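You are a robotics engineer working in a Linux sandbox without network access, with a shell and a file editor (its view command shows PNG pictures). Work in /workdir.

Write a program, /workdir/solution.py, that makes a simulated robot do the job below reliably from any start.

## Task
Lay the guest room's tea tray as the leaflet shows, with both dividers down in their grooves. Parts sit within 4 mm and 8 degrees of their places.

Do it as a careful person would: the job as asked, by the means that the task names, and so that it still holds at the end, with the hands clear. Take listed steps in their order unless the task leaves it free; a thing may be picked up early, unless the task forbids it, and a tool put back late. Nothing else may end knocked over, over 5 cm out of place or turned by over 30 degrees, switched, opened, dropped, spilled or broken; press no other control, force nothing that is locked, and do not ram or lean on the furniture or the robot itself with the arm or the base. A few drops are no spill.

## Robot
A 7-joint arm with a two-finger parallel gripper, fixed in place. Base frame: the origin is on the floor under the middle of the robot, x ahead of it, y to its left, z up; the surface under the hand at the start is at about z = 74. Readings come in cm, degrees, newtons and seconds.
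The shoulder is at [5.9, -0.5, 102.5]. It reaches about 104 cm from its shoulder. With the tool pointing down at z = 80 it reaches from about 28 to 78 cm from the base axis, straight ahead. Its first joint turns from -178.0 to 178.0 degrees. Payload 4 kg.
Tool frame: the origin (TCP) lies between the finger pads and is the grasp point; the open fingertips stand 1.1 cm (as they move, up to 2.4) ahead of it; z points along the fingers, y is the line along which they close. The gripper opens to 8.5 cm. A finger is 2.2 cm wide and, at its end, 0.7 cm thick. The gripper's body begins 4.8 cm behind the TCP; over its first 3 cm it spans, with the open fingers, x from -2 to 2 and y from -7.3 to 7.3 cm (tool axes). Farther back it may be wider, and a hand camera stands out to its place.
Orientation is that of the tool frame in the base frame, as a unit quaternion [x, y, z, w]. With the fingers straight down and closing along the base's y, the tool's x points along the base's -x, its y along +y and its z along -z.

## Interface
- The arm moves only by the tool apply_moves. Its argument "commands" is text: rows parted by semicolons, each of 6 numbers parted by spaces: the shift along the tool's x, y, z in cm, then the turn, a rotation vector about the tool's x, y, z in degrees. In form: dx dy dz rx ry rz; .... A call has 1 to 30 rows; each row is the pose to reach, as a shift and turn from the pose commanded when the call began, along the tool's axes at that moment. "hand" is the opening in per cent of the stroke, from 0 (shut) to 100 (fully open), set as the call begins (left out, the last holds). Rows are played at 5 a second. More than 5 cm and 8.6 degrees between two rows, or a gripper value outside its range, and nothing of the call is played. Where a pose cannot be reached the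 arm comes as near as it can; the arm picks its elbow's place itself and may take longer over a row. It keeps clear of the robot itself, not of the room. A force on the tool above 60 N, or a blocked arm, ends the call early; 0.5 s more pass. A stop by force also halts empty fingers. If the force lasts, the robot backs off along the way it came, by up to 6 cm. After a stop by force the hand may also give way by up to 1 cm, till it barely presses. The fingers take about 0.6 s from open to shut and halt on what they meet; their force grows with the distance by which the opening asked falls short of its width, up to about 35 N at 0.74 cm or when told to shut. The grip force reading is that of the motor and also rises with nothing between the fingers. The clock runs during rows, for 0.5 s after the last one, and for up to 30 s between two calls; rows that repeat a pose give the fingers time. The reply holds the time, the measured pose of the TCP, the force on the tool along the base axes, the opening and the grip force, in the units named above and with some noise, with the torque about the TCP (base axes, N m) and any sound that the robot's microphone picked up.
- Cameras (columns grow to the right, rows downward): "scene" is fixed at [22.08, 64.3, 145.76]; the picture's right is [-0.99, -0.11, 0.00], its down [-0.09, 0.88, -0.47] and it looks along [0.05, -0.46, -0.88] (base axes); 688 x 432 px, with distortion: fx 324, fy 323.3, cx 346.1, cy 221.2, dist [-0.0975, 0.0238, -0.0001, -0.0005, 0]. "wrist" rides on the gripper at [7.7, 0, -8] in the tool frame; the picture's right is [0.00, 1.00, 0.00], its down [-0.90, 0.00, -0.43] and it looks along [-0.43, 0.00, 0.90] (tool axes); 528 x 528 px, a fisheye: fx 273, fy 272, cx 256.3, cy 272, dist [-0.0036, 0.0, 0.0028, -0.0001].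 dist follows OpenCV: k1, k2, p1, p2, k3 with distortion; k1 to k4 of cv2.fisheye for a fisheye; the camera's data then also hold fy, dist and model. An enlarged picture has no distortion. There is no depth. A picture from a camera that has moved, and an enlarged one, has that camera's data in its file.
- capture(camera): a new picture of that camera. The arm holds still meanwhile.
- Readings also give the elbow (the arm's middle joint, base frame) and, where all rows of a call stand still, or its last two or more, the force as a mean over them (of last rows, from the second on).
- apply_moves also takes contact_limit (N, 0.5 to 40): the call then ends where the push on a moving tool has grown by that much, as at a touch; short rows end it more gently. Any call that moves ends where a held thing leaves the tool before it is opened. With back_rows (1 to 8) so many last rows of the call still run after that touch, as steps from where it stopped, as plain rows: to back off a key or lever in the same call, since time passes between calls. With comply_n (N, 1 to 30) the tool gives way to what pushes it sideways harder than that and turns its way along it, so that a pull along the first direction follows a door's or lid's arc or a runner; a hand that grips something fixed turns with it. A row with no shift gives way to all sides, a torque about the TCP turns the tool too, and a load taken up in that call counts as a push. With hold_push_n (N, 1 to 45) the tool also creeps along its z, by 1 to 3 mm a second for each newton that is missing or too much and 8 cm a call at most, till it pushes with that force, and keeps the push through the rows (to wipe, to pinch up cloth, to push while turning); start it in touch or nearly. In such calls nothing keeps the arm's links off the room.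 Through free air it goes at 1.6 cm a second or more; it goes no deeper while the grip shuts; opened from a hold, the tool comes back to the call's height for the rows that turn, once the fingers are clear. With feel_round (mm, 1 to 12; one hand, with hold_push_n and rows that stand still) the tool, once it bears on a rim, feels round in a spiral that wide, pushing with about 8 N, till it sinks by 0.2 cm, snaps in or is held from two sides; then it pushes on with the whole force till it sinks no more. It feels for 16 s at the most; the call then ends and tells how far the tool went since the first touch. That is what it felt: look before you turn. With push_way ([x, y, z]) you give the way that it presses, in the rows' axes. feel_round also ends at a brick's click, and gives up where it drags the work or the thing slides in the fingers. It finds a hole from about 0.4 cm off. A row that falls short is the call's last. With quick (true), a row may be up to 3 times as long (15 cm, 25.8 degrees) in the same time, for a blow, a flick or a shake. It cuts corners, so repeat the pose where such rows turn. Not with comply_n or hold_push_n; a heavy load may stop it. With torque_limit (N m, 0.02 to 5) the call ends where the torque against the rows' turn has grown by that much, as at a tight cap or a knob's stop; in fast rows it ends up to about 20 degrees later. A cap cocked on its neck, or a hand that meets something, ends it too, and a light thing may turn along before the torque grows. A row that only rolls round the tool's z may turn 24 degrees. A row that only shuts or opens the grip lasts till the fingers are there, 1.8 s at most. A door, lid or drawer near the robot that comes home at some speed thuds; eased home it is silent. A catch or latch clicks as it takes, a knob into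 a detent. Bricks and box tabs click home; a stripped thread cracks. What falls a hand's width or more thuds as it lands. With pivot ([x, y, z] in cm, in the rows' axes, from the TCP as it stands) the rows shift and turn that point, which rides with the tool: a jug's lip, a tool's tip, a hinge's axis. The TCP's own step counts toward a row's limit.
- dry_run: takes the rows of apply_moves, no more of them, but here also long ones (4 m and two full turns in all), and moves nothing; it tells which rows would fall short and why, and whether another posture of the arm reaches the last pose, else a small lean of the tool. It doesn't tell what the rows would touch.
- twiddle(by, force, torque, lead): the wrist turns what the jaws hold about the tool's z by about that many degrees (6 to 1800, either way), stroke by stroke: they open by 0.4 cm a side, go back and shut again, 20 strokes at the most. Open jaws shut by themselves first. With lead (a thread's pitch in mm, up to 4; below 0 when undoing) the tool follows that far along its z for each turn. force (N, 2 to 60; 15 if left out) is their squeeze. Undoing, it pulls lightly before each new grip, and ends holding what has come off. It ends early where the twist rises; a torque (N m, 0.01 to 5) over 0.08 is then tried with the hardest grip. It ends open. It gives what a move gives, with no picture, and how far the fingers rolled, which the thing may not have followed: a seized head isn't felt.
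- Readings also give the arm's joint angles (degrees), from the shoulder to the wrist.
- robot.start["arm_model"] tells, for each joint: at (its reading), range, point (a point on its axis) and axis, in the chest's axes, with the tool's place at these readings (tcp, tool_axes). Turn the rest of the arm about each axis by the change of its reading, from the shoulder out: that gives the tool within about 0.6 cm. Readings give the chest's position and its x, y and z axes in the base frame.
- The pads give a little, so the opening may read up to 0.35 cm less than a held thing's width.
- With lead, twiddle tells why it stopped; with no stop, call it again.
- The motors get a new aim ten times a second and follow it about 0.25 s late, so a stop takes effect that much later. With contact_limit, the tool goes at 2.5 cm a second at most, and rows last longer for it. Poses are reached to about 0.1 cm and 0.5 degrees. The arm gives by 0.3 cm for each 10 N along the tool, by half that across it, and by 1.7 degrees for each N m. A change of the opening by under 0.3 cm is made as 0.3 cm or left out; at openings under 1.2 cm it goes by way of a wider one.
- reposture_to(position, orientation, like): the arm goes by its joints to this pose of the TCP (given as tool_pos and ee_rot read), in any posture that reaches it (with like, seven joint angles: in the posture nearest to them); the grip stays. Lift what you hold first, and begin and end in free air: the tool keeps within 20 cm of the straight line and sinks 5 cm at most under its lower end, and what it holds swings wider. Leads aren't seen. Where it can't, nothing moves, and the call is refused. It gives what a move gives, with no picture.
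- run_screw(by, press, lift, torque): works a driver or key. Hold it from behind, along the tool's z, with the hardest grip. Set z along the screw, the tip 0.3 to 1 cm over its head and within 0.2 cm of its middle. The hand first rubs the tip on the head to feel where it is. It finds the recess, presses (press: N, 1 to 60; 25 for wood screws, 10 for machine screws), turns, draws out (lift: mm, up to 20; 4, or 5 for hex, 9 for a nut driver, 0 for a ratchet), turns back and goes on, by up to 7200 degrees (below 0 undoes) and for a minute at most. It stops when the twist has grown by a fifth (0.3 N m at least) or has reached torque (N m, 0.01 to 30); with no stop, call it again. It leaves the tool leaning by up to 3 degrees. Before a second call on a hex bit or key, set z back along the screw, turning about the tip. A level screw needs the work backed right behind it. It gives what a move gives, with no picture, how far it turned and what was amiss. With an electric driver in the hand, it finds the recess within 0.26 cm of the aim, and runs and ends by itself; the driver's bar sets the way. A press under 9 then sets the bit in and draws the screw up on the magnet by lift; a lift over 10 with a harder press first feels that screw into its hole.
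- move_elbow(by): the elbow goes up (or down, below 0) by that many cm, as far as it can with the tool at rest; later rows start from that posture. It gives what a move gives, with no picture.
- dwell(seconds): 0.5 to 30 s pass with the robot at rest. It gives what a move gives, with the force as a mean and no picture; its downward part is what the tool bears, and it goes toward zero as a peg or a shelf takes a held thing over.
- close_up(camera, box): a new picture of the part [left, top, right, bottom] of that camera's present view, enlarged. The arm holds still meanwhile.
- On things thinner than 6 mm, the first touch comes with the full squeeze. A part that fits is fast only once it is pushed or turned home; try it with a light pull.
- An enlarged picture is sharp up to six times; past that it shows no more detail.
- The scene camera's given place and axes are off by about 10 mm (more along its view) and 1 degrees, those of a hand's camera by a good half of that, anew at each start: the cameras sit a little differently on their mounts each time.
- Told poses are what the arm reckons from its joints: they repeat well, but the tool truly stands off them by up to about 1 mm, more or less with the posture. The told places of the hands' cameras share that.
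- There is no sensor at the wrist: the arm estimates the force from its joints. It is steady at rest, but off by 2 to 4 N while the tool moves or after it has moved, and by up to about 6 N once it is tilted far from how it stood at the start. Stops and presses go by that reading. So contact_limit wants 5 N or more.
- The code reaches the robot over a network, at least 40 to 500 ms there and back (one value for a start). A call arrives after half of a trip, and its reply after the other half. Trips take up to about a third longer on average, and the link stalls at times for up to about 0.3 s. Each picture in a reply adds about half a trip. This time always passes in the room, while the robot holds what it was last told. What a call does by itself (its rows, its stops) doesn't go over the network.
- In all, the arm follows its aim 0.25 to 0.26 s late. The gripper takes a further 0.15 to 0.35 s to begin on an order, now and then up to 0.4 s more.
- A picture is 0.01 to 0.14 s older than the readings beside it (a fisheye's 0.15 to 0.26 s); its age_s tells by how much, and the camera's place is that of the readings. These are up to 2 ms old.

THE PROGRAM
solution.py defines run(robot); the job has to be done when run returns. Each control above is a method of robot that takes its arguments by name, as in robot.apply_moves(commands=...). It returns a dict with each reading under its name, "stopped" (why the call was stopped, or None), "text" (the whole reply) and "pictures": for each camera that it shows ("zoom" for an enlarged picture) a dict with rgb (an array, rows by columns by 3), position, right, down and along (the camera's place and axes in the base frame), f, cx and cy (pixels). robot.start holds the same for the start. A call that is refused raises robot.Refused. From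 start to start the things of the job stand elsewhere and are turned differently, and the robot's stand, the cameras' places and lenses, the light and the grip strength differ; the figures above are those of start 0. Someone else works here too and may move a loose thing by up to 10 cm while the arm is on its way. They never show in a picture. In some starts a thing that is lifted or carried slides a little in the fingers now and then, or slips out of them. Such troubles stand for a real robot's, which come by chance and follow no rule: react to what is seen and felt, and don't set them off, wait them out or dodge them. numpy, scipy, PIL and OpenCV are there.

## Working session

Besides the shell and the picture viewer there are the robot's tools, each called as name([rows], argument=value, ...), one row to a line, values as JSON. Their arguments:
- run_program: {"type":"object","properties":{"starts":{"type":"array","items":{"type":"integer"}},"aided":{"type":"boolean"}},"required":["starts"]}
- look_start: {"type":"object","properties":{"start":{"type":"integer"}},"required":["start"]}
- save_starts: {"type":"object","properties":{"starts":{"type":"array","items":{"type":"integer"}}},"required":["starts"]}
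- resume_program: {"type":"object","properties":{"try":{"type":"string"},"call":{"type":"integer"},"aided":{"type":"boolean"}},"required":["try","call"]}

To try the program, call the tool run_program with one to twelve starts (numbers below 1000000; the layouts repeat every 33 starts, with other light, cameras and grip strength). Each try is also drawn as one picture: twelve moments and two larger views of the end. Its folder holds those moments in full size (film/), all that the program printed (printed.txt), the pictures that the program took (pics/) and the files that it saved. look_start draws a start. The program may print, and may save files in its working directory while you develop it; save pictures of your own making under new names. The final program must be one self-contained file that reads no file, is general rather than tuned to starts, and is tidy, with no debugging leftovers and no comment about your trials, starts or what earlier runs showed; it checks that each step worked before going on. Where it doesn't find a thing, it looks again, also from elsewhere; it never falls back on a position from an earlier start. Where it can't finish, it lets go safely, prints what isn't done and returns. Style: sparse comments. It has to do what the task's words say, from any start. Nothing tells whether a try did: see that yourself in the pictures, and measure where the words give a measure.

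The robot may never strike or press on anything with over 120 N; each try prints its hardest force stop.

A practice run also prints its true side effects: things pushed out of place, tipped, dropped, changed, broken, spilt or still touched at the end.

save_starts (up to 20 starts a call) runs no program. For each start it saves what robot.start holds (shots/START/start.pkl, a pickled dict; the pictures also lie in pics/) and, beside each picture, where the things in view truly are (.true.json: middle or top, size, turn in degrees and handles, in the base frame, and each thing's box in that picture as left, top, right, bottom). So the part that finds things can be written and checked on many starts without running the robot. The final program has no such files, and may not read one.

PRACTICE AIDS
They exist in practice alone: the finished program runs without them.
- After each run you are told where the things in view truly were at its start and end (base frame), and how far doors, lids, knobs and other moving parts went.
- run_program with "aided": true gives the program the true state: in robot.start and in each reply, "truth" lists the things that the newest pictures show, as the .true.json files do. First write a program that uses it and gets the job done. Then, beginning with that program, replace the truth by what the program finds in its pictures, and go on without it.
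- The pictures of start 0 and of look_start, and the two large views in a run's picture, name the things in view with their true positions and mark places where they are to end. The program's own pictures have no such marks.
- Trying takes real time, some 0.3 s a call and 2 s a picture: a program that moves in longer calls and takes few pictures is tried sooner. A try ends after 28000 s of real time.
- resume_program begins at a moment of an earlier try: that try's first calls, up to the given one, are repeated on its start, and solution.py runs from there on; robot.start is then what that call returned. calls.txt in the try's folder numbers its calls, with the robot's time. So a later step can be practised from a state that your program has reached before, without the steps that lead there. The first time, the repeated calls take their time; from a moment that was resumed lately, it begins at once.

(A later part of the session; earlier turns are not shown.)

```bash
cd /workdir; cp -r dev dev_015; cat dev/build.sh; cat dev/p1_geometry.py dev/p2_shapes.py
```

```text
#!/bin/bash
cd /workdir; cat dev/p[0-9]_*.py > solution.py
[ "$1" = final ] || cat dev/dbg.py >> solution.py
[ -n "$2" ] && cat $2 >> solution.py
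python3 -m py_compile solution.py && wc -l solution.py
"""Lays the guest room's tea tray as its leaflet shows. Lengths are in cm, angles in degrees."""
import collections
import contextlib
import functools
import itertools

import cv2
import numpy as np
from scipy.spatial.transform import Rotation

ALONG, ACROSS, UP = np.eye(3)
NONE = np.zeros(3)
DOWN = np.diag([1., -1., -1.])


# ---------------------------------------------------------------- geometry

def rot(axis, angle):
    return Rotation.from_euler(axis, angle, degrees=True).as_matrix()


def turn(vector):
    return Rotation.from_rotvec(vector, degrees=True).as_matrix()


def turn_of(R):
    return Rotation.from_matrix(R).as_rotvec(degrees=True)


def pose(p=(0, 0, 0), R=np.eye(3)):
    T = np.eye(4)
    T[:3, :3], T[:3, 3] = R, p
    return T


def inv(T):
    return pose(-T[:3, :3].T @ T[:3, 3], T[:3, :3].T)


def apply(T, points):
    return np.asarray(points, float) @ T[:3, :3].T + T[:3, 3]


def nudged(T, step):
    """T shifted and turned about its own origin, along the outer axes."""
    return pose(T[:3, 3] + step[:3], turn(step[3:]) @ T[:3, :3])


def raised(T, height):
    return pose(height * UP) @ T


def norm(v):
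    return np.linalg.norm(v, axis=-1)


def unit(v):
    return v / (norm(v)[..., None] + 1e-9)


def wrap(angle):
    return (angle + 180) % 360 - 180


def angle_between(a, b):
    return np.degrees(np.arccos(np.clip(unit(a) @ unit(b), -1, 1)))


def spread(low, high, step):
    return np.linspace(low, high, int(np.ceil((high - low) / step - 1e-6)) + 1)


def grid(*axes):
    return np.stack(np.meshgrid(*axes, indexing='ij'), -1).reshape(-1, len(axes))


class Solid:
    """A box with rounded upright edges; a full rounding makes it a cylinder."""

    def __init__(self, centre, size, rounding=0., R=np.eye(3)):
        self.pose, self.half, self.rounding = pose(centre, R), np.array(size) / 2, rounding

    def at(self, T):
        T = T @ self.pose
        return Solid(T[:3, 3], 2 * self.half, self.rounding, T[:3, :3])

    def distance(self, points):
        q = np.abs((points - self.pose[:3, 3]) @ self.pose[:3, :3]) - self.half
        x, y, z = q[..., 0] + self.rounding, q[..., 1] + self.rounding, q[..., 2]
        side = np.hypot(np.maximum(x, 0), np.maximum(y, 0)) + np.minimum(np.maximum(x, y), 0) - self.rounding
        return np.hypot(np.maximum(side, 0), np.maximum(z, 0)) + np.minimum(np.maximum(side, z), 0)

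    def surface(self, step):
        points = grid(*[spread(-h, h, step) for h in self.half])
        points = points[(np.abs(points) > self.half - 1e-6).any(1)]
        if self.rounding:
            core = np.clip(points[:, :2], self.rounding - self.half[:2], self.half[:2] - self.rounding)
            out = points[:, :2] - core
            points[:, :2] = core + unit(out) * np.minimum(norm(out), self.rounding)[:, None]
        return apply(self.pose, points)

    def hides(self, points, eye, grow=0.):
        """Whether the solid lies between the points and the eye."""
        start = apply(inv(self.pose), points)
        ray = apply(inv(self.pose), eye) - start + 1e-9
        a, b = (-self.half - grow - start) / ray, (self.half + grow - start) / ray
        near, far = np.minimum(a, b).max(1).clip(0), np.maximum(a, b).min(1).clip(None, 1)
        hit = near < far
        if self.rounding and hit.any():
            flat = ray[hit, :2]
            t = np.clip(-(start[hit, :2] * flat).sum(1) / (flat ** 2).sum(1), near[hit], far[hit])
            hit[hit] = self.distance(apply(self.pose, start[hit] + t[:, None] * ray[hit])) < grow + .001
        return hit


def placed(solids, T):
    return [solid.at(T) for solid in solids]


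def clearance(points, solids):
    return min((solid.distance(points).min() for solid in solids), default=99.)


def near(solids, point, radius):
    return [solid for solid in solids if solid.distance(point) < radius]


# ---------------------------------------------------------------- what the things look like
# An edge sample is a row of five vectors: its point, its direction, the normals of the two faces
# that meet there, and the way from its brighter to its darker side (zero where that is open).

WHITE, GREEN, BROWN, YELLOW, RED, LID, WOOD, TRAY, BLUE = range(9)
# Hue, its tolerance, and the least and greatest saturation of each colour.
COLOURS = [(0, 360, -1, .17), (-148, 30, .2, 9), (-43, 28, .3, 9), (-85, 13, .16, 9), (-6, 15, .3, 9),
           (142, 25, .36, 9), (-68, 16, .21, 9), (-33, 25, .1, .6), (135, 30, .12, 9)]


def edge_rows(*columns):
    return np.stack(np.broadcast_arrays(*[np.asarray(c, float) for c in columns]), -2)


def line(a, b, face, other, darker=NONE, step=.3, trim=.2):
    a, b = np.array(a, float), np.array(b, float)
    along = unit(b - a)
    return edge_rows(a + spread(trim, norm(b - a) - trim, step)[:, None] * along, along, face, other, darker)


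def circle(radius, step=.3):
    angles = spread(0, 2 * np.pi, step / radius)[:-1]
    return np.stack([np.cos(angles), np.sin(angles), 0 * angles], 1)


def ring(centre, radius, face, wall=0, darker=0, step=.3):
    out = circle(radius, step)
    return edge_rows(centre + radius * out, np.cross(UP, out), face, wall * out if wall else face, darker * out)


def frame(centre, size, darker, step=.4, trim=.4):
    """The border of a level rectangle."""
    rows = []
    for axis, sign in itertools.product((0, 1), (-1, 1)):
        out, along = sign * np.eye(3)[axis], np.eye(3)[1 - axis] * size[1 - axis] / 2
        middle = centre + out * size[axis] / 2
        rows.append(line(middle - along, middle + along, UP, UP, darker * out, step, trim))
    return np.vstack(rows)


def box_edges(size, trim=.2):
    half, axes, rows = np.array(size) / 2, np.eye(3), []
    for i, a, b in itertools.product(range(3), (-1, 1), (-1, 1)):
        if size[i] > 1:
            face, other = a * axes[i - 1], b * axes[i - 2]
            middle = (face + other) * half
            rows.append(line(middle - axes[i] * half, middle + axes[i] * half, face, other, trim=trim))
    return np.vstack(rows)


def box_skin(size, step=.55):
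    half, points, normals = np.array(size) / 2, [], []
    for i, sign in itertools.product(range(3), (-1, 1)):
        face = grid(*[[sign * h] if k == i else spread(min(.3 - h, 0), max(h - .3, 0), step)
                      for k, h in enumerate(half)])
        points.append(face)
        normals.append(np.tile(sign * np.eye(3)[i], (len(face), 1)))
    return np.vstack(points), np.vstack(normals)


def band_edges(size, axis, limits, faces):
    """Both borders of a white band that crosses an axis of a box, on the given faces."""
    half, rows, across = np.array(size) / 2, [], np.eye(3)[axis]
    for face in np.array(faces, float):
        along = np.cross(face, across) * half
        for limit, sign in zip(limits, (-1, 1)):
            middle = face * half + limit * across
            rows.append(line(middle - along, middle + along, face, face, sign * across))
    return np.vstack(rows)


# A way to take a thing: the fingers close along the axis on the point, which their tips pass by bite.
Hold = collections.namedtuple('Hold', 'axis width point bite cost aside', defaults=[0])


class Shape:
    """A thing's edges, colours and solids about its middle.

    Cones are rows of (r, z, r, z). Rests are the ways it can lie, each with the span of headings that
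    look different; the first is the usual one. Alike are the turns that leave it the same. Rise is how far
    it has to move straight up to come free, sink how far it may slide home by its own weight, force the
    least grip that it wants, slack how far each finger opens to let it go, and cell the fineness with which
    it is searched for.
    """
    cones, is_round, handle = (), False, None
    rests = [(np.eye(3), 360)]
    alike = [np.eye(3), rot('z', 180)]
    rise, sink, force, slack, cell = 2., .45, 10, .45, .2

    def hull(self):
        return np.vstack([solid.surface(.6) for solid in self.solids])

    def levels(self):
        """One orientation for each side that it can lie on."""
        turns = [R @ alike for R, _ in self.rests for alike in self.alike]
        return list({tuple(R[2].round(2) + 0): R for R in turns}.values())

    def outline(self, eye):
        sight = unit(eye - self.edges[:, 0])
        facing = np.maximum((self.edges[:, 2] * sight).sum(1), (self.edges[:, 3] * sight).sum(1))
        rows = [self.edges[facing > .18]]
        for r0, z0, r1, z1 in self.cones:
            seen_at = r0 + (r1 - r0) * (eye[2] - z0) / (z1 - z0)
            if abs(seen_at) < .7 * norm(eye[:2]):
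                for sign in (-1, 1):
                    out = rot('z', sign * np.degrees(np.arccos(seen_at / norm(eye[:2])))) @ unit(eye * [1, 1, 0])
                    rows.append(line(r0 * out + z0 * UP, r1 * out + z1 * UP, NONE, NONE))
        rows = np.vstack(rows)
        for solid in self.solids[:1] if self.cones else self.solids:
            rows = rows[~solid.hides(rows[:, 0], eye, -.08)]
        return rows


class Carton(Shape):
    size = (3.4, 4.6, 8.8)
    rests = [(np.eye(3), 180), (rot('y', 90), 360), (rot('x', 90), 360), (rot('x', 180), 180)]
    holds = [Hold(axis, width, z * UP, bite, cost + extra + 12 * (1.4 - bite))
             for axis, width, cost in ((ACROSS, 4.6, 0), (ALONG, 3.4, 5))
             for z, extra in ((2, 0), (2.7, 10), (0, 15), (-2.3, 25)) for bite in (1.4, .9, .5)]
    rise, force = 5., 3

    def __init__(self, name, colour):
        self.name, self.colour = name, colour
        sides = [(1, 0, 0), (-1, 0, 0), (0, 1, 0), (0, -1, 0)]
        self.edges = np.vstack([box_edges(self.size), band_edges(self.size, 2, (.6, 3.62), sides),
                                band_edges(self.size, 1, (-.92, .92), [UP])])
        self.skin, self.normals = box_skin(self.size)
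        y, z = self.skin[:, 1], self.skin[:, 2]
        self.paint = np.where(((z > .6) & (z < 3.62)) | ((z > 4.3) & (np.abs(y) < .92)), WHITE, colour)
        self.solids = [Solid(NONE, self.size)]


class Biscuit(Shape):
    name, size, colour = 'biscuit carton', (6.2, 3., 1.8), RED
    rests = [(np.eye(3), 360), (rot('x', 90), 360), (rot('y', 90), 360)]
    alike = Shape.alike + [rot('x', 180), rot('y', 180)]
    # Its ends dent easily.
    holds = [Hold(axis, width, NONE, bite, cost + extra)
             for axis, width, cost in ((ACROSS, 3., 0), (UP, 1.8, 10), (ALONG, 6.2, 150))
             for bite, extra in ((.6, 0), (.4, 5), (.2, 10), (-.1, 30), (-.4, 60))]
    force, slack = 3, .2

    def __init__(self):
        self.edges = np.vstack([box_edges(self.size), band_edges(self.size, 0, (-.88, 2.75), [UP, (0, -1, 0)]),
                                band_edges(self.size, 0, (-2.75, .88), [(0, 1, 0), -UP])])
        self.skin, self.normals = box_skin(self.size)
        x = self.skin[:, 0] * np.where(self.normals @ [0, 1, -1] > 0, -1, 1)
        self.paint = np.where((x > -.88) & (x < 2.75), WHITE, RED)
        self.solids = [Solid(NONE, self.size)]


class Divider(Shape):
    name, size, colour = 'divider', (.4, 5.6, 5.), WOOD
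    rests = [(rot('y', 90), 180)]
    alike = Biscuit.alike
    holds = ([Hold(ACROSS, 5.6, end * z * UP, bite, cost)
              for end in (-1, 1) for z, bite, cost in ((.9, 1.4, 0), (1.4, 1, 15), (1.9, .6, 30))]
             + [Hold(ALONG, .4, NONE, bite, 40 - 20 * bite) for bite in (.5, -.2, -.9, -1.5)]
             # Lying flat, it is pinched between the corners of the fingertips.
             + [Hold(ACROSS, 5.6, z * UP, .15, 90, aside) for z in (-1.6, 1.6) for aside in (-1.1, 1.1)]
             + [Hold(UP, 5., NONE, .15, 100, aside) for aside in (-1.1, 1.1)])
    rise, sink = 5., 1.4

    def __init__(self):
        self.edges = box_edges(self.size, trim=.45)
        self.skin, self.normals = box_skin(self.size)
        self.paint = np.full(len(self.skin), WOOD)
        self.solids = [Solid(NONE, self.size[::-1], .4, rot('y', 90))]

    def outline(self, eye):
        rows = [super().outline(eye)]
        for corner, sign in itertools.product(grid([0], [-2.4, 2.4], [-2.1, 2.1]), (-1, 1)):
            out = sign * unit(np.cross(ALONG, eye - corner))
            if (out * corner)[1:].min() > 0:
                rows.append(line(corner + .4 * out - .1 * ALONG, corner + .4 * out + .1 * ALONG, NONE, NONE, NONE, .07, 0))
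        return np.vstack(rows)


class Pot(Shape):
    name, size, colour = 'milk pot', (3.8, 3.8, 2.5), LID
    cones, is_round = [(1.45, -1.25, 1.75, 1.1)], True
    rests = [(np.eye(3), 1), (rot('y', 80), 360), (rot('y', 180), 1)]
    alike = [rot('z', a) for a in range(0, 360, 20)]
    holds = [Hold(rot('z', a) @ ALONG, width, z * UP, bite, cost) for a in range(0, 180, 20)
             for width, z, bite, cost in ((3.8, 1.1, 1.7, 0), (3.8, 1.1, 1.2, 8), (3.8, 1.1, .6, 20), (3.1, -.5, .5, 50))]

    def __init__(self):
        self.edges = np.vstack([ring(1.3 * UP, 1.93, UP, 1, step=.2), ring(-1.25 * UP, 1.45, -UP, 1)])
        lid = np.vstack([r * circle(r, .45) for r in (.6, 1.2, 1.6)]) + 1.25 * UP
        out = circle(1.6, .6)
        self.skin = np.vstack([lid, 1.5 * out - .7 * UP, 1.65 * out + .4 * UP, out - 1.25 * UP])
        self.normals = np.vstack([np.tile(UP, (len(lid), 1)), out, out, np.tile(-UP, (len(out), 1))])
        self.paint = np.where(np.arange(len(self.skin)) < len(lid), LID, WHITE)
        self.solids = [Solid(1.1 * UP, (3.8, 3.8, .3), 1.9), Solid(.4 * UP, (3.3, 3.3, 1.6), 1.65),
                       Solid(NONE, (2.9, 2.9, 2.5), 1.45)]


class Handle(Shape):
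    """A cup's handle, in the cup's frame."""
    name, colour, thickness = 'handle', WHITE, .52

    def __init__(self, body):
        bend = np.radians(spread(-90, 90, 10))
        self.core = np.array([(x, 0, -1.56) for x in (3.2, 3.5, 3.8)]
                             + [(4.08 + 1.85 * np.cos(a), 0, .29 + 1.85 * np.sin(a)) for a in bend]
                             + [(x, 0, 2.14) for x in (3.8, 3.5, 3.2)])
        self.skin, self.body = self.core, body
        self.normals, self.paint = np.tile(UP, (len(self.skin), 1)), np.full(len(self.skin), WHITE)

    def outline(self, eye):
        sight = unit(eye - self.core[12])
        out = unit(np.cross(unit(np.gradient(self.core, axis=0)), sight))
        ahead = unit(ALONG - sight[0] * sight)
        fan = np.array([turn(sight * a) @ ahead for a in (-60, -30, 0, 30, 60)])
        middles = np.vstack([self.core, self.core, np.tile(self.core[(self.core @ ahead).argmax()], (5, 1))])
        out = np.vstack([out, -out, fan])
        points = middles + self.thickness * out
        free = norm(np.cross(points[:, None] - self.core, sight)).min(1) > self.thickness - .06
        return edge_rows(points, np.cross(out, sight), NONE, NONE, NONE)[free & ~self.body.hides(points, eye, -.08)]


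class Cup(Shape):
    """The handle points along x."""
    name, size, colour = 'cup', (5.7, 5.7, 6.4), WHITE
    cones = [(2.7, -2.6, 2.9, 3.2)]
    rests = [(np.eye(3), 360), (rot('x', 90) @ rot('z', -21), 360), (rot('x', 90) @ rot('z', 201), 360)]
    alike = [np.eye(3)]
    holds = [Hold(rot('z', a) @ ACROSS, 5.7, z * UP, bite, abs(a) / 4 + cost)
             for a in range(-60, 61, 15) for z, bite, cost in ((1.7, 1.6, 0), (2.2, 1.2, 12), (2.4, .8, 30))]

    def __init__(self):
        self.edges = np.vstack([ring(3.2 * UP, 2.9, UP, 1), ring(3.2 * UP, 2.54, UP, 0, -1),
                                ring(-2.95 * UP, 2.64, -UP, 1.8)])
        self.bottom = ring(-2.6 * UP, 2.35, UP, step=.4)
        self.solids = [Solid(.2 * UP, (5.6, 5.6, 6), 2.8), Solid(-2.9 * UP, (5.2, 5.2, .6), 2.6),
                       Solid((4.2, 0, .29), (4.5, 4.7, 1.05), 2.2, rot('x', 90))]
        self.handle, out = Handle(self.solids[0]), circle(2.7, .6)
        mouth = np.vstack([2.7 * out, 2 * out, out[::2]]) + 3.2 * UP
        wall = np.vstack([2.7 * out + z * UP for z in (-2, 0, 2)])
        self.skin = np.vstack([mouth, wall, 2 * out - 3.2 * UP, self.handle.skin])
        self.normals = np.vstack([np.tile(UP, (len(mouth), 1)), out, out, out, np.tile(-UP, (len(out), 1)), self.handle.normals])
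        self.paint = np.full(len(self.skin), WHITE)

    def outline(self, eye):
        at_rim = self.bottom[:, 0] + (eye - self.bottom[:, 0]) * 5.8 / max(eye[2] + 2.6, .1)
        return np.vstack([super().outline(eye), self.handle.outline(eye), self.bottom[norm(at_rim[:, :2]) < 2.4]])


class Rack(Shape):
    """The dividers' stand, about the middle of its underside."""
    name, size, colour = 'rack', (6.9, 7.4, 2), WOOD
    rests = [(np.eye(3), 180)]

    def __init__(self):
        self.edges = np.vstack([frame(2 * UP, (6.85, 7.3), 0)] + [frame((x, 0, 5.6), (.4, 5.6), 0) for x in (-1.8, 1.8)])
        self.skin = grid(spread(-3, 3, .6), spread(-3.2, 3.2, .8), [2.])
        self.normals, self.paint = np.tile(UP, (len(self.skin), 1)), np.full(len(self.skin), WOOD)
        self.solids = [Solid(UP, (6.9, 7.4, 2))]


class Tray(Shape):
    """Its origin is the middle of its underside; y points to the box. Its first two solids are floors."""
    name, size, colour = 'tray', (30, 20, 1.5), TRAY
    cell = .6

    def __init__(self):
        rows = [frame((0, 0, 1.5), (29.85, 19.83), 1, .6, 1.),
                frame((0, 5.8, 4.95), (16.43, 6.85), 1), frame((0, 5.8, 4.95), (15.53, 6.11), -1)]
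        for side in (-1, 1):
            rows += [ring((9.8 * side, -4.8, 1.5), 3.1, UP, 0, -1, .4),
                     ring((12.4 * side, 5.8, 1.5), 1.82, UP, 0, -1, .4),
                     frame((2.4 * side, -5, 1.5), (3.6, 6.8), -1)]
        self.edges = np.vstack(rows)
        self.skin = grid(spread(-14, 14, 2), spread(-9, 9, 2), [1.5])
        self.normals, self.paint = np.tile(UP, (len(self.skin), 1)), np.full(len(self.skin), TRAY)
        self.solids = [Solid((0, 0, .75), self.size), Solid((0, 5.8, 1), (16.5, 7, 2))]
        for side in (-1, 1):
            self.solids += [Solid((0, 5.8 + 3.2 * side, 2.5), (16.5, .6, 5)), Solid((7.95 * side, 5.8, 2.5), (.6, 7, 5))]


class Board(Shape):
    """Its origin is the middle of its top."""
    name, size = 'board', (78, 34, .9)

    def __init__(self):
        self.edges = frame(NONE, self.size, 0, 1., 3.)
        self.solids = [Solid(-.45 * UP, self.size)]


def offset(shape, T, goal):
    """How far a thing is from a goal: the shift and the least turn."""
    turns = [norm(turn_of(T[:3, :3] @ R @ goal[:3, :3].T)) for R in shape.alike]
    return norm(T[:3, 3] - goal[:3, 3]), angle_between(T[:3, 2], goal[:3, 2]) if shape.is_round else min(turns)
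```

```bash
cd /workdir; cat dev/p3_vision.py
```

```text
# ---------------------------------------------------------------- pictures

COARSE = 3


def camera_pose(picture):
    axes = np.stack([picture['right'], picture['down'], picture['along']], 1)
    return pose(picture['position'], Rotation.from_matrix(axes).as_matrix())


class View:
    """An enlarged, and so undistorted, picture of the hand's camera."""

    def __init__(self, picture, hand=()):
        self.image = picture['rgb'].astype(np.float32)
        self.told = self.pose = camera_pose(picture)
        self.f, self.centre = picture['f'], np.array([picture['cx'], picture['cy']])
        self.hand = list(hand)
        self.blurs, self.white, self.news = {}, None, None

    @property
    def eye(self):
        return self.pose[:3, 3]

    def project(self, points):
        seen = apply(inv(self.pose), points)
        return seen[..., :2] / np.maximum(seen[..., 2:], .1) * self.f + self.centre

    def scale(self, points):
        """Pixels per cm."""
        return self.f / np.maximum((points - self.eye) @ self.pose[:3, 2], .1)

    def shows(self, points, solids=(), grow=-.08):
        pixels = self.project(points)
        ok = (pixels > 4).all(1) & (pixels < np.array(self.image.shape[1::-1]) - 5).all(1)
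        for solid, margin in [(s, .15) for s in self.hand] + [(s, grow) for s in solids]:
            if ok.any():
                ok[ok] = ~solid.hides(points[ok], self.eye, margin)
        return ok

    def discount(self, known):
        """Notes how far each pixel is news: not the colour of a known thing on its line of sight."""
        small = self.blurred(1.4)[::COARSE, ::COARSE]
        pixels = COARSE * grid(*map(np.arange, small.shape[:2]))[:, ::-1]
        ends = apply(self.pose, 80 * np.c_[(pixels - self.centre) / self.f, np.ones(len(pixels))])
        self.news = np.ones(small.shape[:2], np.float32)
        for shape, T in known:
            covered = np.any([solid.hides(ends, self.eye, .3) for solid in placed(shape.solids, T)], 0)
            covered = covered.reshape(self.news.shape)
            for colour in set(shape.paint):
                self.news[covered] *= 1 - self.likeness(small[covered], colour, 1)

    def blurred(self, sigma):
        level = max(0, round(2 * np.log2(sigma / .7)))
        if level not in self.blurs:
            self.blurs[level] = cv2.GaussianBlur(self.image, (0, 0), .7 * 2 ** (level / 2))
        return self.blurs[level]

    def balance(self, board_points=None):
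        """Takes the picture's white point from the blue of the board."""
        if board_points is not None and len(board_points) > 20:
            blue = chroma(sample(self.blurred(2), self.project(board_points)[None])[0])
        else:
            rgb = self.blurred(2)[::5, ::5].reshape(-1, 3)
            blue = chroma(rgb[rgb.mean(1) >= min(60, rgb.mean())])
            warmth = blue @ [1, -1]
            blue = blue[warmth < np.percentile(warmth, 1) + .25]
        self.white = np.median(blue, 0) + [.17, -.18]

    def likeness(self, rgb, colour, washed_out=0.):
        """From 0 to 1. Glare shifts light colours or washes them out; then they count as much as given."""
        hue, tolerance, least, most = COLOURS[colour]
        glare = np.clip((rgb[..., :2].min(-1) - 195) / 35, 0, 1) * (colour in (YELLOW, WOOD))
        tint = chroma(rgb) - self.white
        off = np.abs(wrap(np.degrees(np.arctan2(tint[..., 1], tint[..., 0])) - hue)) - 20 * glare
        depth = norm(tint)
        alike = np.prod(np.clip([(tolerance - off) / 8, (depth - least) / .1, (most - depth) / .1], -.5, .5) + .5, 0)
        return np.maximum(alike, washed_out * glare).astype(np.float32)


def chroma(rgb):
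    return np.log((rgb[..., ::2] + 6) / (rgb[..., 1:2] + 6))


def sample(image, pixels):
    pixels = pixels.astype(np.float32)
    return cv2.remap(image, pixels[..., 0], pixels[..., 1], cv2.INTER_LINEAR)


def visible_edges(view, shape, T, solids):
    """The shape's edge points that the view shows, their normals in the picture, and which are polar."""
    edges = shape.outline(apply(inv(T), view.eye))
    edges = edges[view.shows(apply(T, edges[:, 0]), solids)]
    pixels = view.project(apply(T, edges[:, 0]))
    along = view.project(apply(T, edges[:, 0] + .01 * edges[:, 1])) - pixels
    normals = unit(along)[:, ::-1] * [1, -1]
    darker = view.project(apply(T, edges[:, 0] + .01 * edges[:, 4])) - pixels
    normals[(darker * normals).sum(1) < 0] *= -1
    long_enough = norm(along) > .003 * view.scale(apply(T, edges[:, 0]))
    return edges[long_enough, 0], normals[long_enough], edges[long_enough, 4].any(1)


def visible_skin(view, shape, T, solids):
    facing = (unit(apply(inv(T), view.eye) - shape.skin) * shape.normals).sum(1)
    ok = (facing > .25) & view.shows(apply(T, shape.skin), solids)
    return apply(T, shape.skin[ok]), shape.paint[ok], facing[ok]


def find_edges(view, points, normals, polar, reach):
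    """Searches across each edge point for a step in the picture. Gives its pixel and its contrast."""
    pixels = view.project(points)
    step = np.maximum(reach * view.scale(points) / 10, .35)
    ticks, each = np.arange(-12, 13), np.arange(len(points))
    profile = sample(view.blurred(np.median(step)),
                     pixels[:, None] + normals[:, None] * (ticks * step[:, None])[..., None])
    drop = profile[:, :-2] - profile[:, 2:]
    strength = np.where(polar[:, None], drop.sum(2) / 3 ** .5, norm(drop))
    peaks = (strength[:, 1:-1] >= strength[:, :-2]) & (strength[:, 1:-1] > strength[:, 2:])
    best = (peaks * np.sqrt(strength[:, 1:-1].clip(0)) * np.exp(-(ticks[2:-2] / 11) ** 2)).argmax(1)
    a, b, c = (strength[each, best + k] for k in range(3))
    offset = (ticks[2:-2][best] + np.clip(.5 * (a - c) / np.minimum(a - 2 * b + c, -1e-6), -1, 1)) * step
    contrast = peaks[each, best] * b / np.minimum(step, 1.5) / (profile[each, best + 2].mean(1) + 40)
    return pixels + normals * offset[:, None], contrast


def match_edges(views, shape, T, solids, reach):
    matches = []
    for view in views:
        points, normals, polar = visible_edges(view, shape, T, solids)
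        if len(points) > 3:
            found, contrast = find_edges(view, apply(T, points), normals, polar, reach)
            matches.append((view, points, normals, found, np.clip(contrast / .06 - .3, 0, 1)))
    return matches


def misfit(matches, T):
    return np.concatenate([((view.project(apply(T, points)) - found) * normals).sum(1) / view.scale(apply(T, points))
                           for view, points, normals, found, _ in matches])


def robust_step(residual, x, weights, sigma, spreads):
    """One outlier-proof Gauss-Newton step; x is drawn to zero with the given spreads."""
    r = residual(x)
    J = np.stack([(residual(x + 1e-4 * e) - r) / 1e-4 for e in np.eye(len(x))], 1)
    prior, dx = 1 / np.square(spreads), np.zeros(len(x))
    for widen in (2.5, 1.8, 1.3, 1, 1):
        w = weights / (1 + ((r + J @ dx) / (sigma * widen)) ** 2) ** 2 / (2 * sigma) ** 2
        dx = -np.linalg.solve(J.T @ (w[:, None] * J) + np.diag(prior), J.T @ (w * r) + prior * x)
    return x + dx


def fit_pose(views, shape, start, solids=(), reaches=(.5, .4, .3, .2, .15), spreads=(1, 1, 1, 10, 10, 10),
             joint=None):
    """Draws the shape's edges onto those in the views.

    The spreads tell how far it may shift along and turn about the axes of the joint's frame.
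    """
    def moved(x):
        return joint @ nudged(pose(), x) @ inv(joint) @ start

    x, joint = np.zeros(6), pose(start[:3, 3]) if joint is None else joint
    for reach in reaches:
        matches = match_edges(views, shape, moved(x), solids, reach)
        if matches:
            weights = np.concatenate([m[4] for m in matches])
            x = robust_step(lambda y: misfit(matches, moved(y)), x, weights, reach / 4, spreads)
    return moved(x)


def calibrate(views, tray_shape, tray):
    """Finds how the camera really sits on the hand, with the tray as the target. Gives both poses."""
    def place(x):
        mount = nudged(pose(), x[:6])
        for view in views:
            view.pose = view.told @ mount
        return mount, nudged(tray, x[6:])

    x = np.zeros(12)
    for reach in (1.6, 1.6, 1.2, 1.2, .8, .8, .5, .5, .3, .3, .2, .2):
        matches = match_edges(views, tray_shape, place(x)[1], (), reach)
        weights = np.concatenate([m[4] for m in matches]) / 10
        x = robust_step(lambda y: misfit(matches, place(y)[1]), x, weights, reach / 4,
                        [1, 1, 1, 1, 1, 1, 5, 5, .03, .02, .02, 10])
    return place(x)


def edge_support(views, shape, T, solids=()):
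    """The share of the visible edge points that the views confirm, and their number."""
    good = []
    for match in match_edges(views, shape, T, solids, .25):
        tolerance = .08 + 1.2 / match[0].scale(T[:3, 3])
        good.append(match[4] * np.exp(-(misfit([match], T) / tolerance) ** 2))
    count = sum(map(len, good))
    return (np.concatenate(good).sum() / (count + 5) if good else 0.), count


def colour_support(views, shape, T, solids=()):
    """How well the views show the shape's colours where they should be."""
    sums = np.zeros((len(COLOURS), 2))
    for view in views:
        points, paint, facing = visible_skin(view, shape, T, solids)
        for colour in set(paint):
            rgb = sample(view.blurred(1), view.project(points[paint == colour])[None])[0]
            sums[colour] += view.likeness(rgb, colour, .6) @ facing[paint == colour], facing[paint == colour].sum()
    sums[shape.colour] *= 3
    return sums[:, 0].sum() / (sums[:, 1].sum() + 1)


def true_to_handle(views, shape, T, solids):
    """The pose turned about the thing's own axis to where the views show its handle, if it has one."""
    def evidence(T):
        white = colour_support(views, shape.handle, T, solids + [shape.handle.body.at(T)])
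        return .5 * white + (edge_support(views, shape.handle, T, solids)[0] if white > .3 else 0)

    return max((T @ pose(R=rot('z', angle)) for angle in range(0, 360, 3)), key=evidence) if shape.handle else T


# ---------------------------------------------------------------- searching

class Plan:
    """A view laid out on a level plane: cells along the base's x and y about a centre."""

    def __init__(self, view, centre, cells, cell):
        self.view, self.centre, self.cells, self.cell = view, np.array(centre, float), cells, cell
        ticks = np.arange(-cells, cells + 1) * cell
        self.points = grid(ticks, ticks, [0.]).reshape(len(ticks), len(ticks), 3) + centre
        self.shown = view.shows(self.points.reshape(-1, 3)).reshape(len(ticks), -1)
        self.image = sample(view.blurred(max(.7, .5 * cell * view.scale(self.centre))), view.project(self.points))

    def cells_of(self, points):
        eye = self.view.eye
        on_plane = eye + (points - eye) * ((self.centre[2] - eye[2]) / (points[:, 2:] - eye[2]))
        return (on_plane - self.centre)[:, :2] / self.cell + self.cells

    def colours(self, colour):
        return self.view.likeness(self.image, colour) * self.shown

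    def edges(self):
        return edge_layers(self.image) * self.shown


def edge_layers(image):
    """Edge strength for eight directions of the edge's normal."""
    gx, gy = (cv2.Sobel(image, -1, *order) / (image.mean(2, keepdims=True) + 40) for order in ((0, 1), (1, 0)))
    xx, yy, xy = (gx * gx).sum(2), (gy * gy).sum(2), (gx * gy).sum(2)
    power = xx + yy + 1e-6
    power_max = cv2.dilate(power, np.ones((3, 3), np.uint8))
    strength = np.clip(np.sqrt(power) / .6, 0, 1) * np.sqrt(power / power_max)
    return np.array([strength * (((xx - yy) * np.cos(a) + 2 * xy * np.sin(a)) / power).clip(0) ** 2
                     for a in np.arange(8) * np.pi / 4], np.float32)


def normal_bins(along):
    """The layers of the edges that run in these directions, given in rows and columns."""
    return np.rint(np.arctan2(along[..., 0], -along[..., 1]) * 8 / np.pi).astype(int) % 8


def smooth(layer, cells):
    return cv2.GaussianBlur(layer.astype(np.float32), (0, 0), cells)


def peaks(score, points, count, apart):
    """The points of the highest scores, no two of them close together."""
    found = []
    while len(found) < count and score.max() > .01:
        found.append(points[np.unravel_index(score.argmax(), score.shape)])
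        score = score * (norm(points - found[-1]) > apart)
    return found


def tray_hints(view, centre):
    """Places where the tray's colour shows amid the board's."""
    plan = Plan(view, centre, 75, .8)
    return peaks(smooth(plan.colours(TRAY), 7) * smooth(plan.colours(BLUE), 16), plan.points, 2, 10)


def hints(views, shape, centre, radius, likely):
    """Places about the centre where a patch of the shape's colour shows, or for a cup its rim."""
    cell = .3
    height = 6.4 if shape.colour == WHITE else min(.7 * shape.size[2], 4.5)
    plans = [Plan(view, centre + height * UP, int(radius / cell), cell) for view in views]
    seen = np.maximum(sum(plan.shown for plan in plans), 1)
    disc = cv2.getStructuringElement(cv2.MORPH_ELLIPSE, (31, 31))

    def patches(colour):
        total = 0
        for plan in plans:
            layer = smooth(plan.colours(colour), 1.5)
            layer -= cv2.dilate(cv2.morphologyEx(layer, cv2.MORPH_OPEN, disc), disc[::3, ::3])
            total += layer.clip(0) * sample(plan.view.news, plan.view.project(plan.points) / COARSE)
        return smooth(total / seen, 5)

    score = patches(shape.colour)
    if shape.colour == WHITE:
        edges, out = sum(plan.edges() for plan in plans) / seen, circle(2.75)
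        bins = normal_bins(np.cross(UP, out))
        score = .25 * score + np.mean([np.roll(edges[b], -np.round(o[:2] * 2.8 / cell).astype(int), (0, 1))
                                       for b, o in zip(bins, out)], 0)
    elif WHITE in shape.paint:
        score = (score + .1) * (patches(WHITE) + .3) - .03
    return peaks(score * likely(plans[0].points), plans[0].points, 6, 3.5)


def sweep(views, shape, start, span, solids):
    """Tries all headings and small shifts about the start pose. Gives the two likeliest poses."""
    shifts, top = 14, apply(start, shape.skin)[:, 2].max()
    headings = np.arange(0, span, 5 if shape.cell > .3 else 10)
    poses = [nudged(start, np.array([0, 0, 0, 0, 0, h])) for h in headings]
    sums = np.zeros((2, len(poses), 2 * shifts + 1, 2 * shifts + 1))
    counts = np.full((2, len(poses), 1, 1), 10.)
    cells = shifts + int((norm(shape.hull).max() + 3) / shape.cell)
    for view in views:
        plan = Plan(view, [*start[:2, 3], top], cells, shape.cell)
        paints = sorted(set(shape.paint))
        layers = plan.edges(), np.array([plan.colours(c) * (.5 + .5 * (c == shape.colour)) for c in paints])
        windows = [np.lib.stride_tricks.sliding_window_view(m, sums.shape[2:], (1, 2)) for m in layers]
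        for k, T in enumerate(poses):
            edges = shape.outline(apply(inv(T), view.eye))[::2]
            edges = edges[view.shows(apply(T, edges[:, 0]), solids)]
            at = plan.cells_of(apply(T, edges[:, 0]))
            bins = normal_bins(plan.cells_of(apply(T, edges[:, 0] + .01 * edges[:, 1])) - at)
            skin, paint, _ = (a[::2] for a in visible_skin(view, shape, T, solids))
            for m, (layer, cell) in enumerate([(bins, at), (np.searchsorted(paints, paint), plan.cells_of(skin))]):
                cell = np.round(cell).astype(int) - shifts
                ok = ((cell >= 0) & (cell < windows[m].shape[1])).all(1)
                sums[m, k] += windows[m][layer[ok], cell[ok, 0], cell[ok, 1]].sum(0)
                counts[m, k] += ok.sum()
    score = sums[0] / counts[0] + .35 * sums[1] / counts[1]
    found = []
    for _ in range(min(2, len(poses))):
        k, i, j = np.unravel_index(score.argmax(), score.shape)
        found.append(pose([(i - shifts) * shape.cell, (j - shifts) * shape.cell, 0]) @ poses[k])
        score[np.abs(wrap((headings - headings[k]) * 360 / span)) < 50] = 0
    return found


def tumble(views, shape, centre, span, solids):
    """Poses of any tilt within the span of the centre that account best for the colours and edges seen."""
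    cell, paints = .5, sorted(set(shape.paint))
    reach = np.ceil((span + norm(shape.hull).max()) / cell).astype(int)
    voxels = centre + cell * grid(*[np.arange(-n, n + 1) for n in reach])
    buried = np.min([solid.distance(voxels) for solid in solids], 0) < -.8
    pick = np.linspace(0, len(shape.skin) - 1, min(len(shape.skin), 140)).astype(int)
    edges = shape.edges[np.linspace(0, len(shape.edges) - 1, 110).astype(int)]
    points, skin = np.vstack([shape.skin[pick], edges[:, 0]]), len(pick)
    faces = np.stack([np.vstack([shape.normals[pick], edges[:, k]]) for k in (2, 3)])
    colour_layers = 8 + np.searchsorted(paints, shape.paint[pick])
    shown = [view.shows(voxels, solids) for view in views]

    def evidence(view, blur):
        small = view.blurred(1.4)[::COARSE, ::COARSE]
        lines = [2.2 * blur * smooth(layer, blur) for layer in edge_layers(small)]
        return np.array([line.clip(0, 1) - .3 - .1 * blur for line in lines]
                        + [view.likeness(small, colour, .6) * (.3 + .7 * view.news) - .35 for colour in paints], np.float32)

    def scores(turns, places, layers):
        R, total = turns.as_matrix().astype(np.float32), 0
        world = points.astype(np.float32) @ R.transpose(0, 2, 1) + (places - centre)[:, None].astype(np.float32)
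        voxel = np.ravel_multi_index((np.rint(world / cell).astype(int) + reach).T, 2 * reach + 1, mode='clip').T
        for view, mask, layer in zip(views, shown, layers):
            axes = view.pose[:3, :3].astype(np.float32)
            seen = (world + (centre - view.eye).astype(np.float32)) @ axes
            flat = seen[..., :2] / seen[..., 2:]
            along = edges[:, 1].astype(np.float32) @ (R.transpose(0, 2, 1) @ axes)
            along = along[..., :2] - flat[:, skin:] * along[..., 2:]
            which = np.c_[np.tile(colour_layers, (len(R), 1)), normal_bins(along[..., ::-1])]
            column, row = np.rint((flat * view.f + view.centre) / COARSE).astype(int).transpose(2, 0, 1)
            facing = ((unit(view.eye - places)[:, None] @ R)[:, 0] @ faces.transpose(0, 2, 1)).max(0)
            weight = np.c_[facing[:, :skin].clip(0), (facing[:, skin:] > .15) * np.hypot(*along.T).T.clip(0, 1)]
            votes = layer.ravel()[np.ravel_multi_index((which, row, column), layer.shape, mode='clip')]
            total += (votes * weight * mask[voxel] - .15 * buried[voxel]).sum(1)
        return total

    rng, kept, brood = np.random.default_rng(0), 100, 16
    turns, places = Rotation.from_quat(rng.normal(size=(8000, 4))), centre + rng.uniform(-1, 1, (8000, 3)) * span
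    best = scores(turns, places, [evidence(view, 3) for view in views]).argsort()[-kept:]
    for step in np.geomspace(1, .1, 20):
        parents = np.repeat(best, brood)
        change = step * rng.normal(size=(len(parents), 6)) * (np.arange(len(parents)) % brood > 0)[:, None]
        turns, places = Rotation.from_rotvec(.35 * change[:, 3:]) * turns[parents], places[parents] + .8 * change[:, :3]
        score = scores(turns, places, [evidence(view, .8 + 2 * step) for view in views])
        best = score.reshape(kept, brood).argmax(1) + brood * np.arange(kept)
    found = []
    for k in best[np.argsort(-score[best])]:
        T = pose(places[k], turns[k].as_matrix())
        if all(np.dot(offset(shape, T, other), (12, 1)) > 15 for other in found):
            found.append(T)
    return found[:5]
```

```bash
cd /workdir; cat dev/p4_arm.py dev/p6_plan.py
```

```text
# ---------------------------------------------------------------- the arm

OPEN = 8.5
UPPER_ARM, FOREARM, WRIST_TO_TCP = 42.1, 31.4, 31.
REACH = 72.3
HOUSINGS = [Solid((0, 0, -23), (8, 8, 26.4), 4), Solid((8.1, 0, -9.5), (3.4, 2.8, 3.2)),
            Solid((-4, 0, -10), (2.4, 4, 3.7)), Solid((5.7, 0, -14.8), (4.6, 9.2, 2.8))]


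class Trouble(Exception):
    """A step did not work; the part has to be looked for and tried again."""


def tip_ahead(opening):
    return np.sqrt(5.715 ** 2 - (opening / 2 - .49) ** 2) - 3.25


def finger_solids(opening):
    def link(a, b, width):
        way = np.subtract(b, a)
        return Solid((0, *np.add(a, b) / 2), (width, 1.3, norm(way) + 1), R=rot('x', -np.degrees(np.arctan2(*way))))

    half, tip = opening / 2, tip_ahead(opening)
    finger = [Solid((0, half + .375, tip - 1.9), (2.2, .75, 3.8)), Solid((0, half + .65, tip - 2.3), (1.5, 1.3, 3.4)),
              Solid((0, half + 1.55, tip - 5), (2.8, 3.1, 2)),
              link((5.5 + .17 * half, -7 - .4 * half), (half + 2.5, tip - 5.1), 2.8),
              link((1.3, -7.7), (half + .8, tip - 4.7), 3.9)]
    return finger + [s.at(pose(R=rot('z', 180))) for s in finger] + [Solid((0, 0, -7.4), (4, 7, 5.2))]


@functools.lru_cache(None)
def hand_points(opening):
    return np.vstack([s.surface(1.1) for s in finger_solids(opening)[:2] + finger_solids(opening)[5:7]]
                     + [s.surface(2) for s in finger_solids(opening) + HOUSINGS[1:]] + [HOUSINGS[0].surface(3.5)])


def heading_and_lean(T):
    """Splits a tool's orientation into a heading about the upright and a lean that follows it."""
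    z, w = Rotation.from_matrix(T[:3, :3] @ DOWN).as_quat()[2:]
    heading = 2 * np.degrees(np.arctan2(z, w))
    return heading, turn_of(T[:3, :3] @ DOWN @ rot('z', -heading))


def backed(T, distance):
    return T @ pose(-distance * UP)


class Arm:
    def __init__(self, robot):
        self.robot, self.reading = robot, robot.start
        joints = robot.start['arm_model']['point']
        self.shoulder = np.array([*joints[0][:2], joints[1][2]]) + robot.start['chest position']
        self.lens = robot.start['pictures']['wrist']
        self.camera = inv(self.pose) @ camera_pose(self.lens)
        self.mount, self.fell_short = pose(), False

    @property
    def pose(self):
        return pose(self.reading['tool_pos'], Rotation.from_quat(self.reading['ee_rot']).as_matrix())

    @property
    def opening(self):
        return self.reading['opening']

    @property
    def squeezes(self):
        return self.reading['gripper_force'] > 1.5 and self.opening > .05

    def bearing(self, point):
        return np.degrees(np.arctan2(*(point - self.shoulder)[1::-1]))

    def wrist(self, T):
        return T[:3, 3] - WRIST_TO_TCP * T[:3, 2]

    def twist(self, T):
        """About what the last joint reads at this pose."""
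        return wrap(heading_and_lean(T)[0] - self.bearing(self.wrist(T)))

    def posture(self, T):
        """The joint angles that reach this pose with the elbow on top."""
        way = self.wrist(T) - self.shoulder
        span, bearing = norm(way), self.bearing(self.wrist(T))
        sides = np.array([UPPER_ARM, FOREARM])
        bends = np.degrees(np.arccos(np.clip((span ** 2 + sides ** 2 - sides[::-1] ** 2) / (2 * span * sides), -1, 1)))
        upper, fore = angle_between(way, UP) + bends * [-1, 1]
        hand = (rot('z', bearing) @ rot('y', fore)).T @ T[:3, :3]
        roll, spin = np.degrees(np.arctan2([hand[1, 2], hand[2, 1]], [hand[0, 2], -hand[2, 0]]))
        return np.array([bearing, upper, 0, fore - upper, -roll, angle_between(hand[:, 2], UP), wrap(180 - spin)])

    def reaches(self, T, limit=REACH):
        """Whether the arm gets there without stretching straight or flipping its wrist."""
        way = self.wrist(T) - self.shoulder
        if not 28 < norm(way) < limit or norm(way[:2]) < 18:
            return False
        roll, bend = self.posture(T)[4:6]
        return bend < 112 and np.cos(np.radians(roll)) * np.sin(np.radians(bend)) > .15

    def eased(self, T, limit=REACH):
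        """The pose, leaned about the TCP as far as it takes to reach it."""
        way = (T[:3, 3] - self.shoulder) * [1, 1, 0]
        axis = np.cross(unit(way), UP) * np.sign(norm(way) - 45)
        leaned = (nudged(T, np.r_[NONE, angle * axis]) for angle in range(60))
        return next((G for G in leaned if self.reaches(G, limit)), T)

    def way_to(self, goal, pace=4.4):
        """Poses on the straight line to the goal, turning the way that the last joint allows."""
        here = self.pose
        (first, lean), (_, last_lean) = heading_and_lean(here), heading_and_lean(goal)
        wound = self.bearing(self.wrist(here)) + self.reading['joint angles'][6]
        first, last = wound + wrap(first - wound), self.bearing(self.wrist(goal)) + self.twist(goal)
        turning = np.hypot(last - first, norm(last_lean - lean)) + min(abs(last - first), norm(last_lean - lean)) / 2
        count = int(max(norm(goal[:3, 3] - here[:3, 3]) / pace, turning / min(8, 3 * pace))) + 1
        return [pose(here[:3, 3] + t * (goal[:3, 3] - here[:3, 3]),
                     turn(lean + t * (last_lean - lean)) @ rot('z', first + t * (last - first)) @ DOWN)
                for t in np.arange(1, count + 1) / count]

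    def follow(self, poses, pace=4.5, **options):
        """Moves through the poses by at most pace a row. Gives why the arm stopped early, if it did."""
        dense = [self.pose]
        for goal in poses:
            last = dense[-1]
            step = np.r_[goal[:3, 3] - last[:3, 3], turn_of(goal[:3, :3] @ last[:3, :3].T)]
            count = int(max(norm(step[:3]) / pace, norm(step[3:]) / 8.1)) + 1
            dense += [nudged(last, step * k / count) for k in range(1, count + 1)]
        dense = dense[1:]
        while dense:
            rows = [inv(self.pose) @ T for T in dense[:29]]
            text = '; '.join(' '.join(f'{v:.3f}' for v in (*T[:3, 3], *turn_of(T[:3, :3]))) for T in rows + rows[-1:])
            try:
                self.reading = self.robot.apply_moves(commands=text, **options)
            except self.robot.Refused as refusal:
                raise Trouble(f'a move was refused: {refusal}')
            self.fell_short |= 'out of reach' in self.reading['text']
            if self.reading['stopped']:
                return self.reading['stopped']
            dense = dense[29:]
        return None

    def is_at(self, T):
        return norm(self.pose[:3, 3] - T[:3, 3]) < .55

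    def untangle(self):
        """After falling short or flipping its wrist, the arm takes up its usual posture again, high up."""
        if self.fell_short or self.reading['joint angles'][5] < 0:
            R = rot('z', self.bearing(self.pose[:3, 3]))
            high = pose(self.shoulder + R @ [42, 0, 8], R @ DOWN)
            self.follow([raised(self.pose, max(high[2, 3] - self.pose[2, 3] - 15, 0)), pose(high[:3, 3], self.pose[:3, :3])])
            with contextlib.suppress(self.robot.Refused):
                self.reading = self.robot.reposture_to(
                    position=high[:3, 3].tolist(), orientation=Rotation.from_matrix(high[:3, :3]).as_quat().tolist(),
                    like=self.posture(high).tolist())
            self.fell_short = False

    def grip(self, opening):
        hand = float(np.clip(100 * opening / OPEN, 0, 100))
        for _ in range(2):
            self.reading = self.robot.apply_moves(commands='0 0 0 0 0 0', hand=round(hand, 1))
            if not self.reading['stopped']:
                break

    def look(self, centre, radius):
        """An enlarged picture of what lies within the radius of a point."""
        seen = apply(inv(self.pose @ self.camera @ self.mount), centre)
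        pixel = self.lens['f'] * np.arctan2(norm(seen[:2]), seen[2]) * unit(seen[:2]) + [self.lens['cx'], self.lens['cy']]
        half = max(self.lens['f'] * np.arctan(radius / norm(seen)), 44)
        size = np.array(self.lens['rgb'].shape[1::-1])
        pixel = np.clip(pixel, half, size - half)
        reply = self.robot.close_up(camera='wrist', box=[int(v) for v in (*(pixel - half), *(pixel + half))])
        view = View(reply['pictures']['zoom'], [s.at(self.pose) for s in finger_solids(self.opening)])
        view.pose = view.told @ self.mount
        return view


# ---------------------------------------------------------------- planning grasps and routes

GAP, TIGHT_GAP = .9, .45
STEEPEST, HOVER = 62, 5.5
# How far a part may slide down in the fingers on its way without touching anything.
SAG = 2.4

Transfer = collections.namedtuple('Transfer', 'cost grasp gap goal', defaults=[np.inf, None, None, None])


class Grasp:
    """The tool's pose in a part's frame."""

    def __init__(self, shape, hold, y, z):
        x = np.cross(y, z)
        self.shape, self.width, self.cost = shape, hold.width, hold.cost
        self.pose = pose(hold.point + hold.aside * x + (hold.bite - tip_ahead(hold.width)) * z, np.stack([x, y, z], 1))

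    def opening(self, gap):
        return round(min(self.width + 2 * gap, OPEN), 1)

    def tips(self):
        """Points on the ends of the fingers, in the part's frame."""
        across = np.outer((-1, 1), self.width / 2 + np.array([.3, .75])).ravel()
        return apply(self.pose, grid((-1.1, 0, 1.1), across, [tip_ahead(self.width)]))

    def fits(self):
        return clearance(apply(self.pose, hand_points(self.opening(TIGHT_GAP))), self.shape.solids) > .25


@functools.lru_cache(None)
def grasps(shape):
    return [Grasp(shape, hold, y, z) for hold in shape.holds for y in (hold.axis, -hold.axis)
            for z in turn(np.outer(np.arange(0, 360, 7.5), hold.axis)) @ (-UP if abs(hold.axis[2]) < .5 else ALONG)]


def fall(tips, limit, solids):
    """How far above their goal the fingertips have to stop to stay clear; inf if that is over the limit."""
    return next((height for height in spread(0, limit, .05) if clearance(tips + height * UP, solids) > .22), np.inf)


class Planner:
    def __init__(self, arm, room):
        self.arm, self.room, self.failed = arm, room, []

    def failure(self, tool, message):
        """The trouble met at a pose of the tool; other poses are preferred from now on."""
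        self.failed.append(tool)
        return Trouble(message)

    def cost_at(self, T, grasp, gap, floors, things):
        """How awkward it is to take or leave a part with the tool at this pose; inf where it cannot be done."""
        arm, twist = self.arm, max(abs(self.arm.twist(T)), abs(self.arm.posture(T)[6]))
        if twist > 150 or not all(map(arm.reaches, (T, raised(T, grasp.shape.rise + 1), backed(T, HOVER)))):
            return np.inf
        opened = hand_points(grasp.opening(gap))
        points = apply(T, np.vstack([opened, hand_points(grasp.width)]))
        above = clearance(points, floors)
        if above < .03 or clearance(points, things) < .15:
            return np.inf
        room = clearance(np.vstack([apply(backed(T, back), opened) for back in (1, 4.5, 8)]), things)
        if room < .25:
            return np.inf
        failures = sum(norm((T - F)[:2, 3]) < 2.5 and norm((T - F)[:3, :3]).max() < .35 for F in self.failed)
        glancing = max(angle_between((T @ arm.camera)[:3, 2], -UP) - 55, 0)
        return 40 * max(1.2 - room, 0) + 100 * max(.2 - above, 0) + .2 * max(twist - 100, 0) + 120 * failures + 2 * glancing

    def transfer(self, part, start, goals):
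        """The easiest way to bring a part from a pose to one of the goals."""
        shape, options = part.shape, grasps(part.shape)
        floors, things = self.room.floors(), self.room.things(part)
        ways, tips = np.array([grasp.pose[:3, 2] for grasp in options]), np.array([grasp.tips for grasp in options])
        known = {}

        def rough_costs(T, among, sink):
            leans = np.degrees(np.arccos(np.clip(-ways @ T[2, :3], -1, 1)))
            ok = among & (leans < STEEPEST)
            for solid in near(floors + things, T[:3, 3], 7):
                ok[ok] = solid.distance(apply(raised(T, sink), tips[ok])).min(1) > .03
            return np.where(ok, .5 * leans + .01 * leans ** 2, np.inf)

        def cost_at(T, grasp, gap):
            key = (T.round(2) + 0).tobytes(), grasp.width, gap
            if key not in known:
                known[key] = self.cost_at(T, grasp, gap, floors, near(things, T[:3, 3], 35))
            return known[key]

        costs = rough_costs(start, True, 0) + [grasp.cost for grasp in options]
        costs = costs + [rough_costs(goal, costs < np.inf, shape.sink) for goal in goals]
        best = Transfer()
        for g, k in zip(*np.unravel_index(costs.argsort(None), costs.shape)):
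            if costs[g, k] >= best.cost:
                break
            grasp, first, last = options[k], start @ options[k].pose, goals[g] @ options[k].pose
            cost, gap = min((cost_at(first, grasp, GAP), GAP), (cost_at(first, grasp, TIGHT_GAP) + 12, TIGHT_GAP))
            cost += costs[g, k]
            if cost < best.cost and grasp.fits:
                height = fall(apply(goals[g], tips[k]), shape.sink, near(floors + things, last[:3, 3], 7))
                if height < np.inf:
                    cost += cost_at(raised(last, height), grasp, shape.slack)
                    cost += .04 * abs(self.arm.twist(last) - self.arm.twist(first))
                    best = Transfer(cost, grasp, gap, goals[g]) if cost < best.cost else best
        return best

    def into(self, part, start, slot):
        return self.transfer(part, start, [self.room.goal(slot) @ pose(R=R) for R in part.shape.alike])

    def stopover(self, part, slot):
        """A transfer to a free spot from where the part is easier to lay."""
        shape, best = part.shape, Transfer()
        spots = self.room.free_spots(self.arm.shoulder, part)
        for R, span in shape.rests:
            for spot, heading in itertools.product(spots, range(0, span, 45)):
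                T = resting(shape, rot('z', heading) @ R, spot, TOP)
                first = self.transfer(part, part.pose, [T @ pose(R=alike) for alike in shape.alike])
                if first.cost < best.cost:
                    cost = first.cost + self.rest_of_way(part, T, slot)
                    best = first._replace(cost=cost) if cost < best.cost else best
            if best.cost < 350:
                break
        return best

    def rest_of_way(self, part, T, slot):
        """What it costs to lay a part from a free spot, at once or after it has been set upright there."""
        cost = self.into(part, T, slot).cost
        if cost == np.inf and T[2, :3] @ part.shape.rests[0][0][2] < .9:
            upright = [resting(part.shape, rot('z', a) @ part.shape.rests[0][0], T[:3, 3], TOP) for a in range(0, 360, 60)]
            cost = 200 + self.transfer(part, T, upright).cost
        return min(cost, 900)

    def route(self, goal, load=None):
        """Poses that lead to the goal: a load goes low over what is known, the empty hand over everything."""
        arm = self.arm
        points, solids = hand_points(round(arm.opening, 1)), self.room.floors() + self.room.things()
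        if load is None:
            solids = [Solid(TOP * UP, (400, 400, 18.6))] + [s for s in solids if s.pose[2, 3] + s.half[2] > TOP + 9]
        pace, margin = 4.4 if load is None else 2.2, 1.1
        poses = [arm.pose] + arm.way_to(goal, pace)

        def moving(T):
            return apply(T, points) if load is None else np.vstack([apply(T, points), apply(T, load) - (SAG - margin) * UP])

        def height(T):
            around = near(solids, T[:3, 3], 25)
            lifts = (lift for lift in np.arange(0, 20, .4) if clearance(moving(arm.eased(raised(T, lift))), around) > margin)
            return T[2, 3] + next(lifts, 20)

        heights = np.array([height(T) for T in poses])
        apart = np.abs(np.subtract.outer(range(len(poses)), range(len(poses))))
        heights = (heights - (.7 * pace) * np.maximum(apart - 1, 0)).max(1)
        free = min(heights[0] - poses[0][2, 3], 6)
        return ([raised(poses[0], free)] * int(free > .1 and arm.reaches(raised(poses[0], free)))
                + [arm.eased(raised(T, z - T[2, 3])) for T, z in zip(poses, heights)] + [goal])
```

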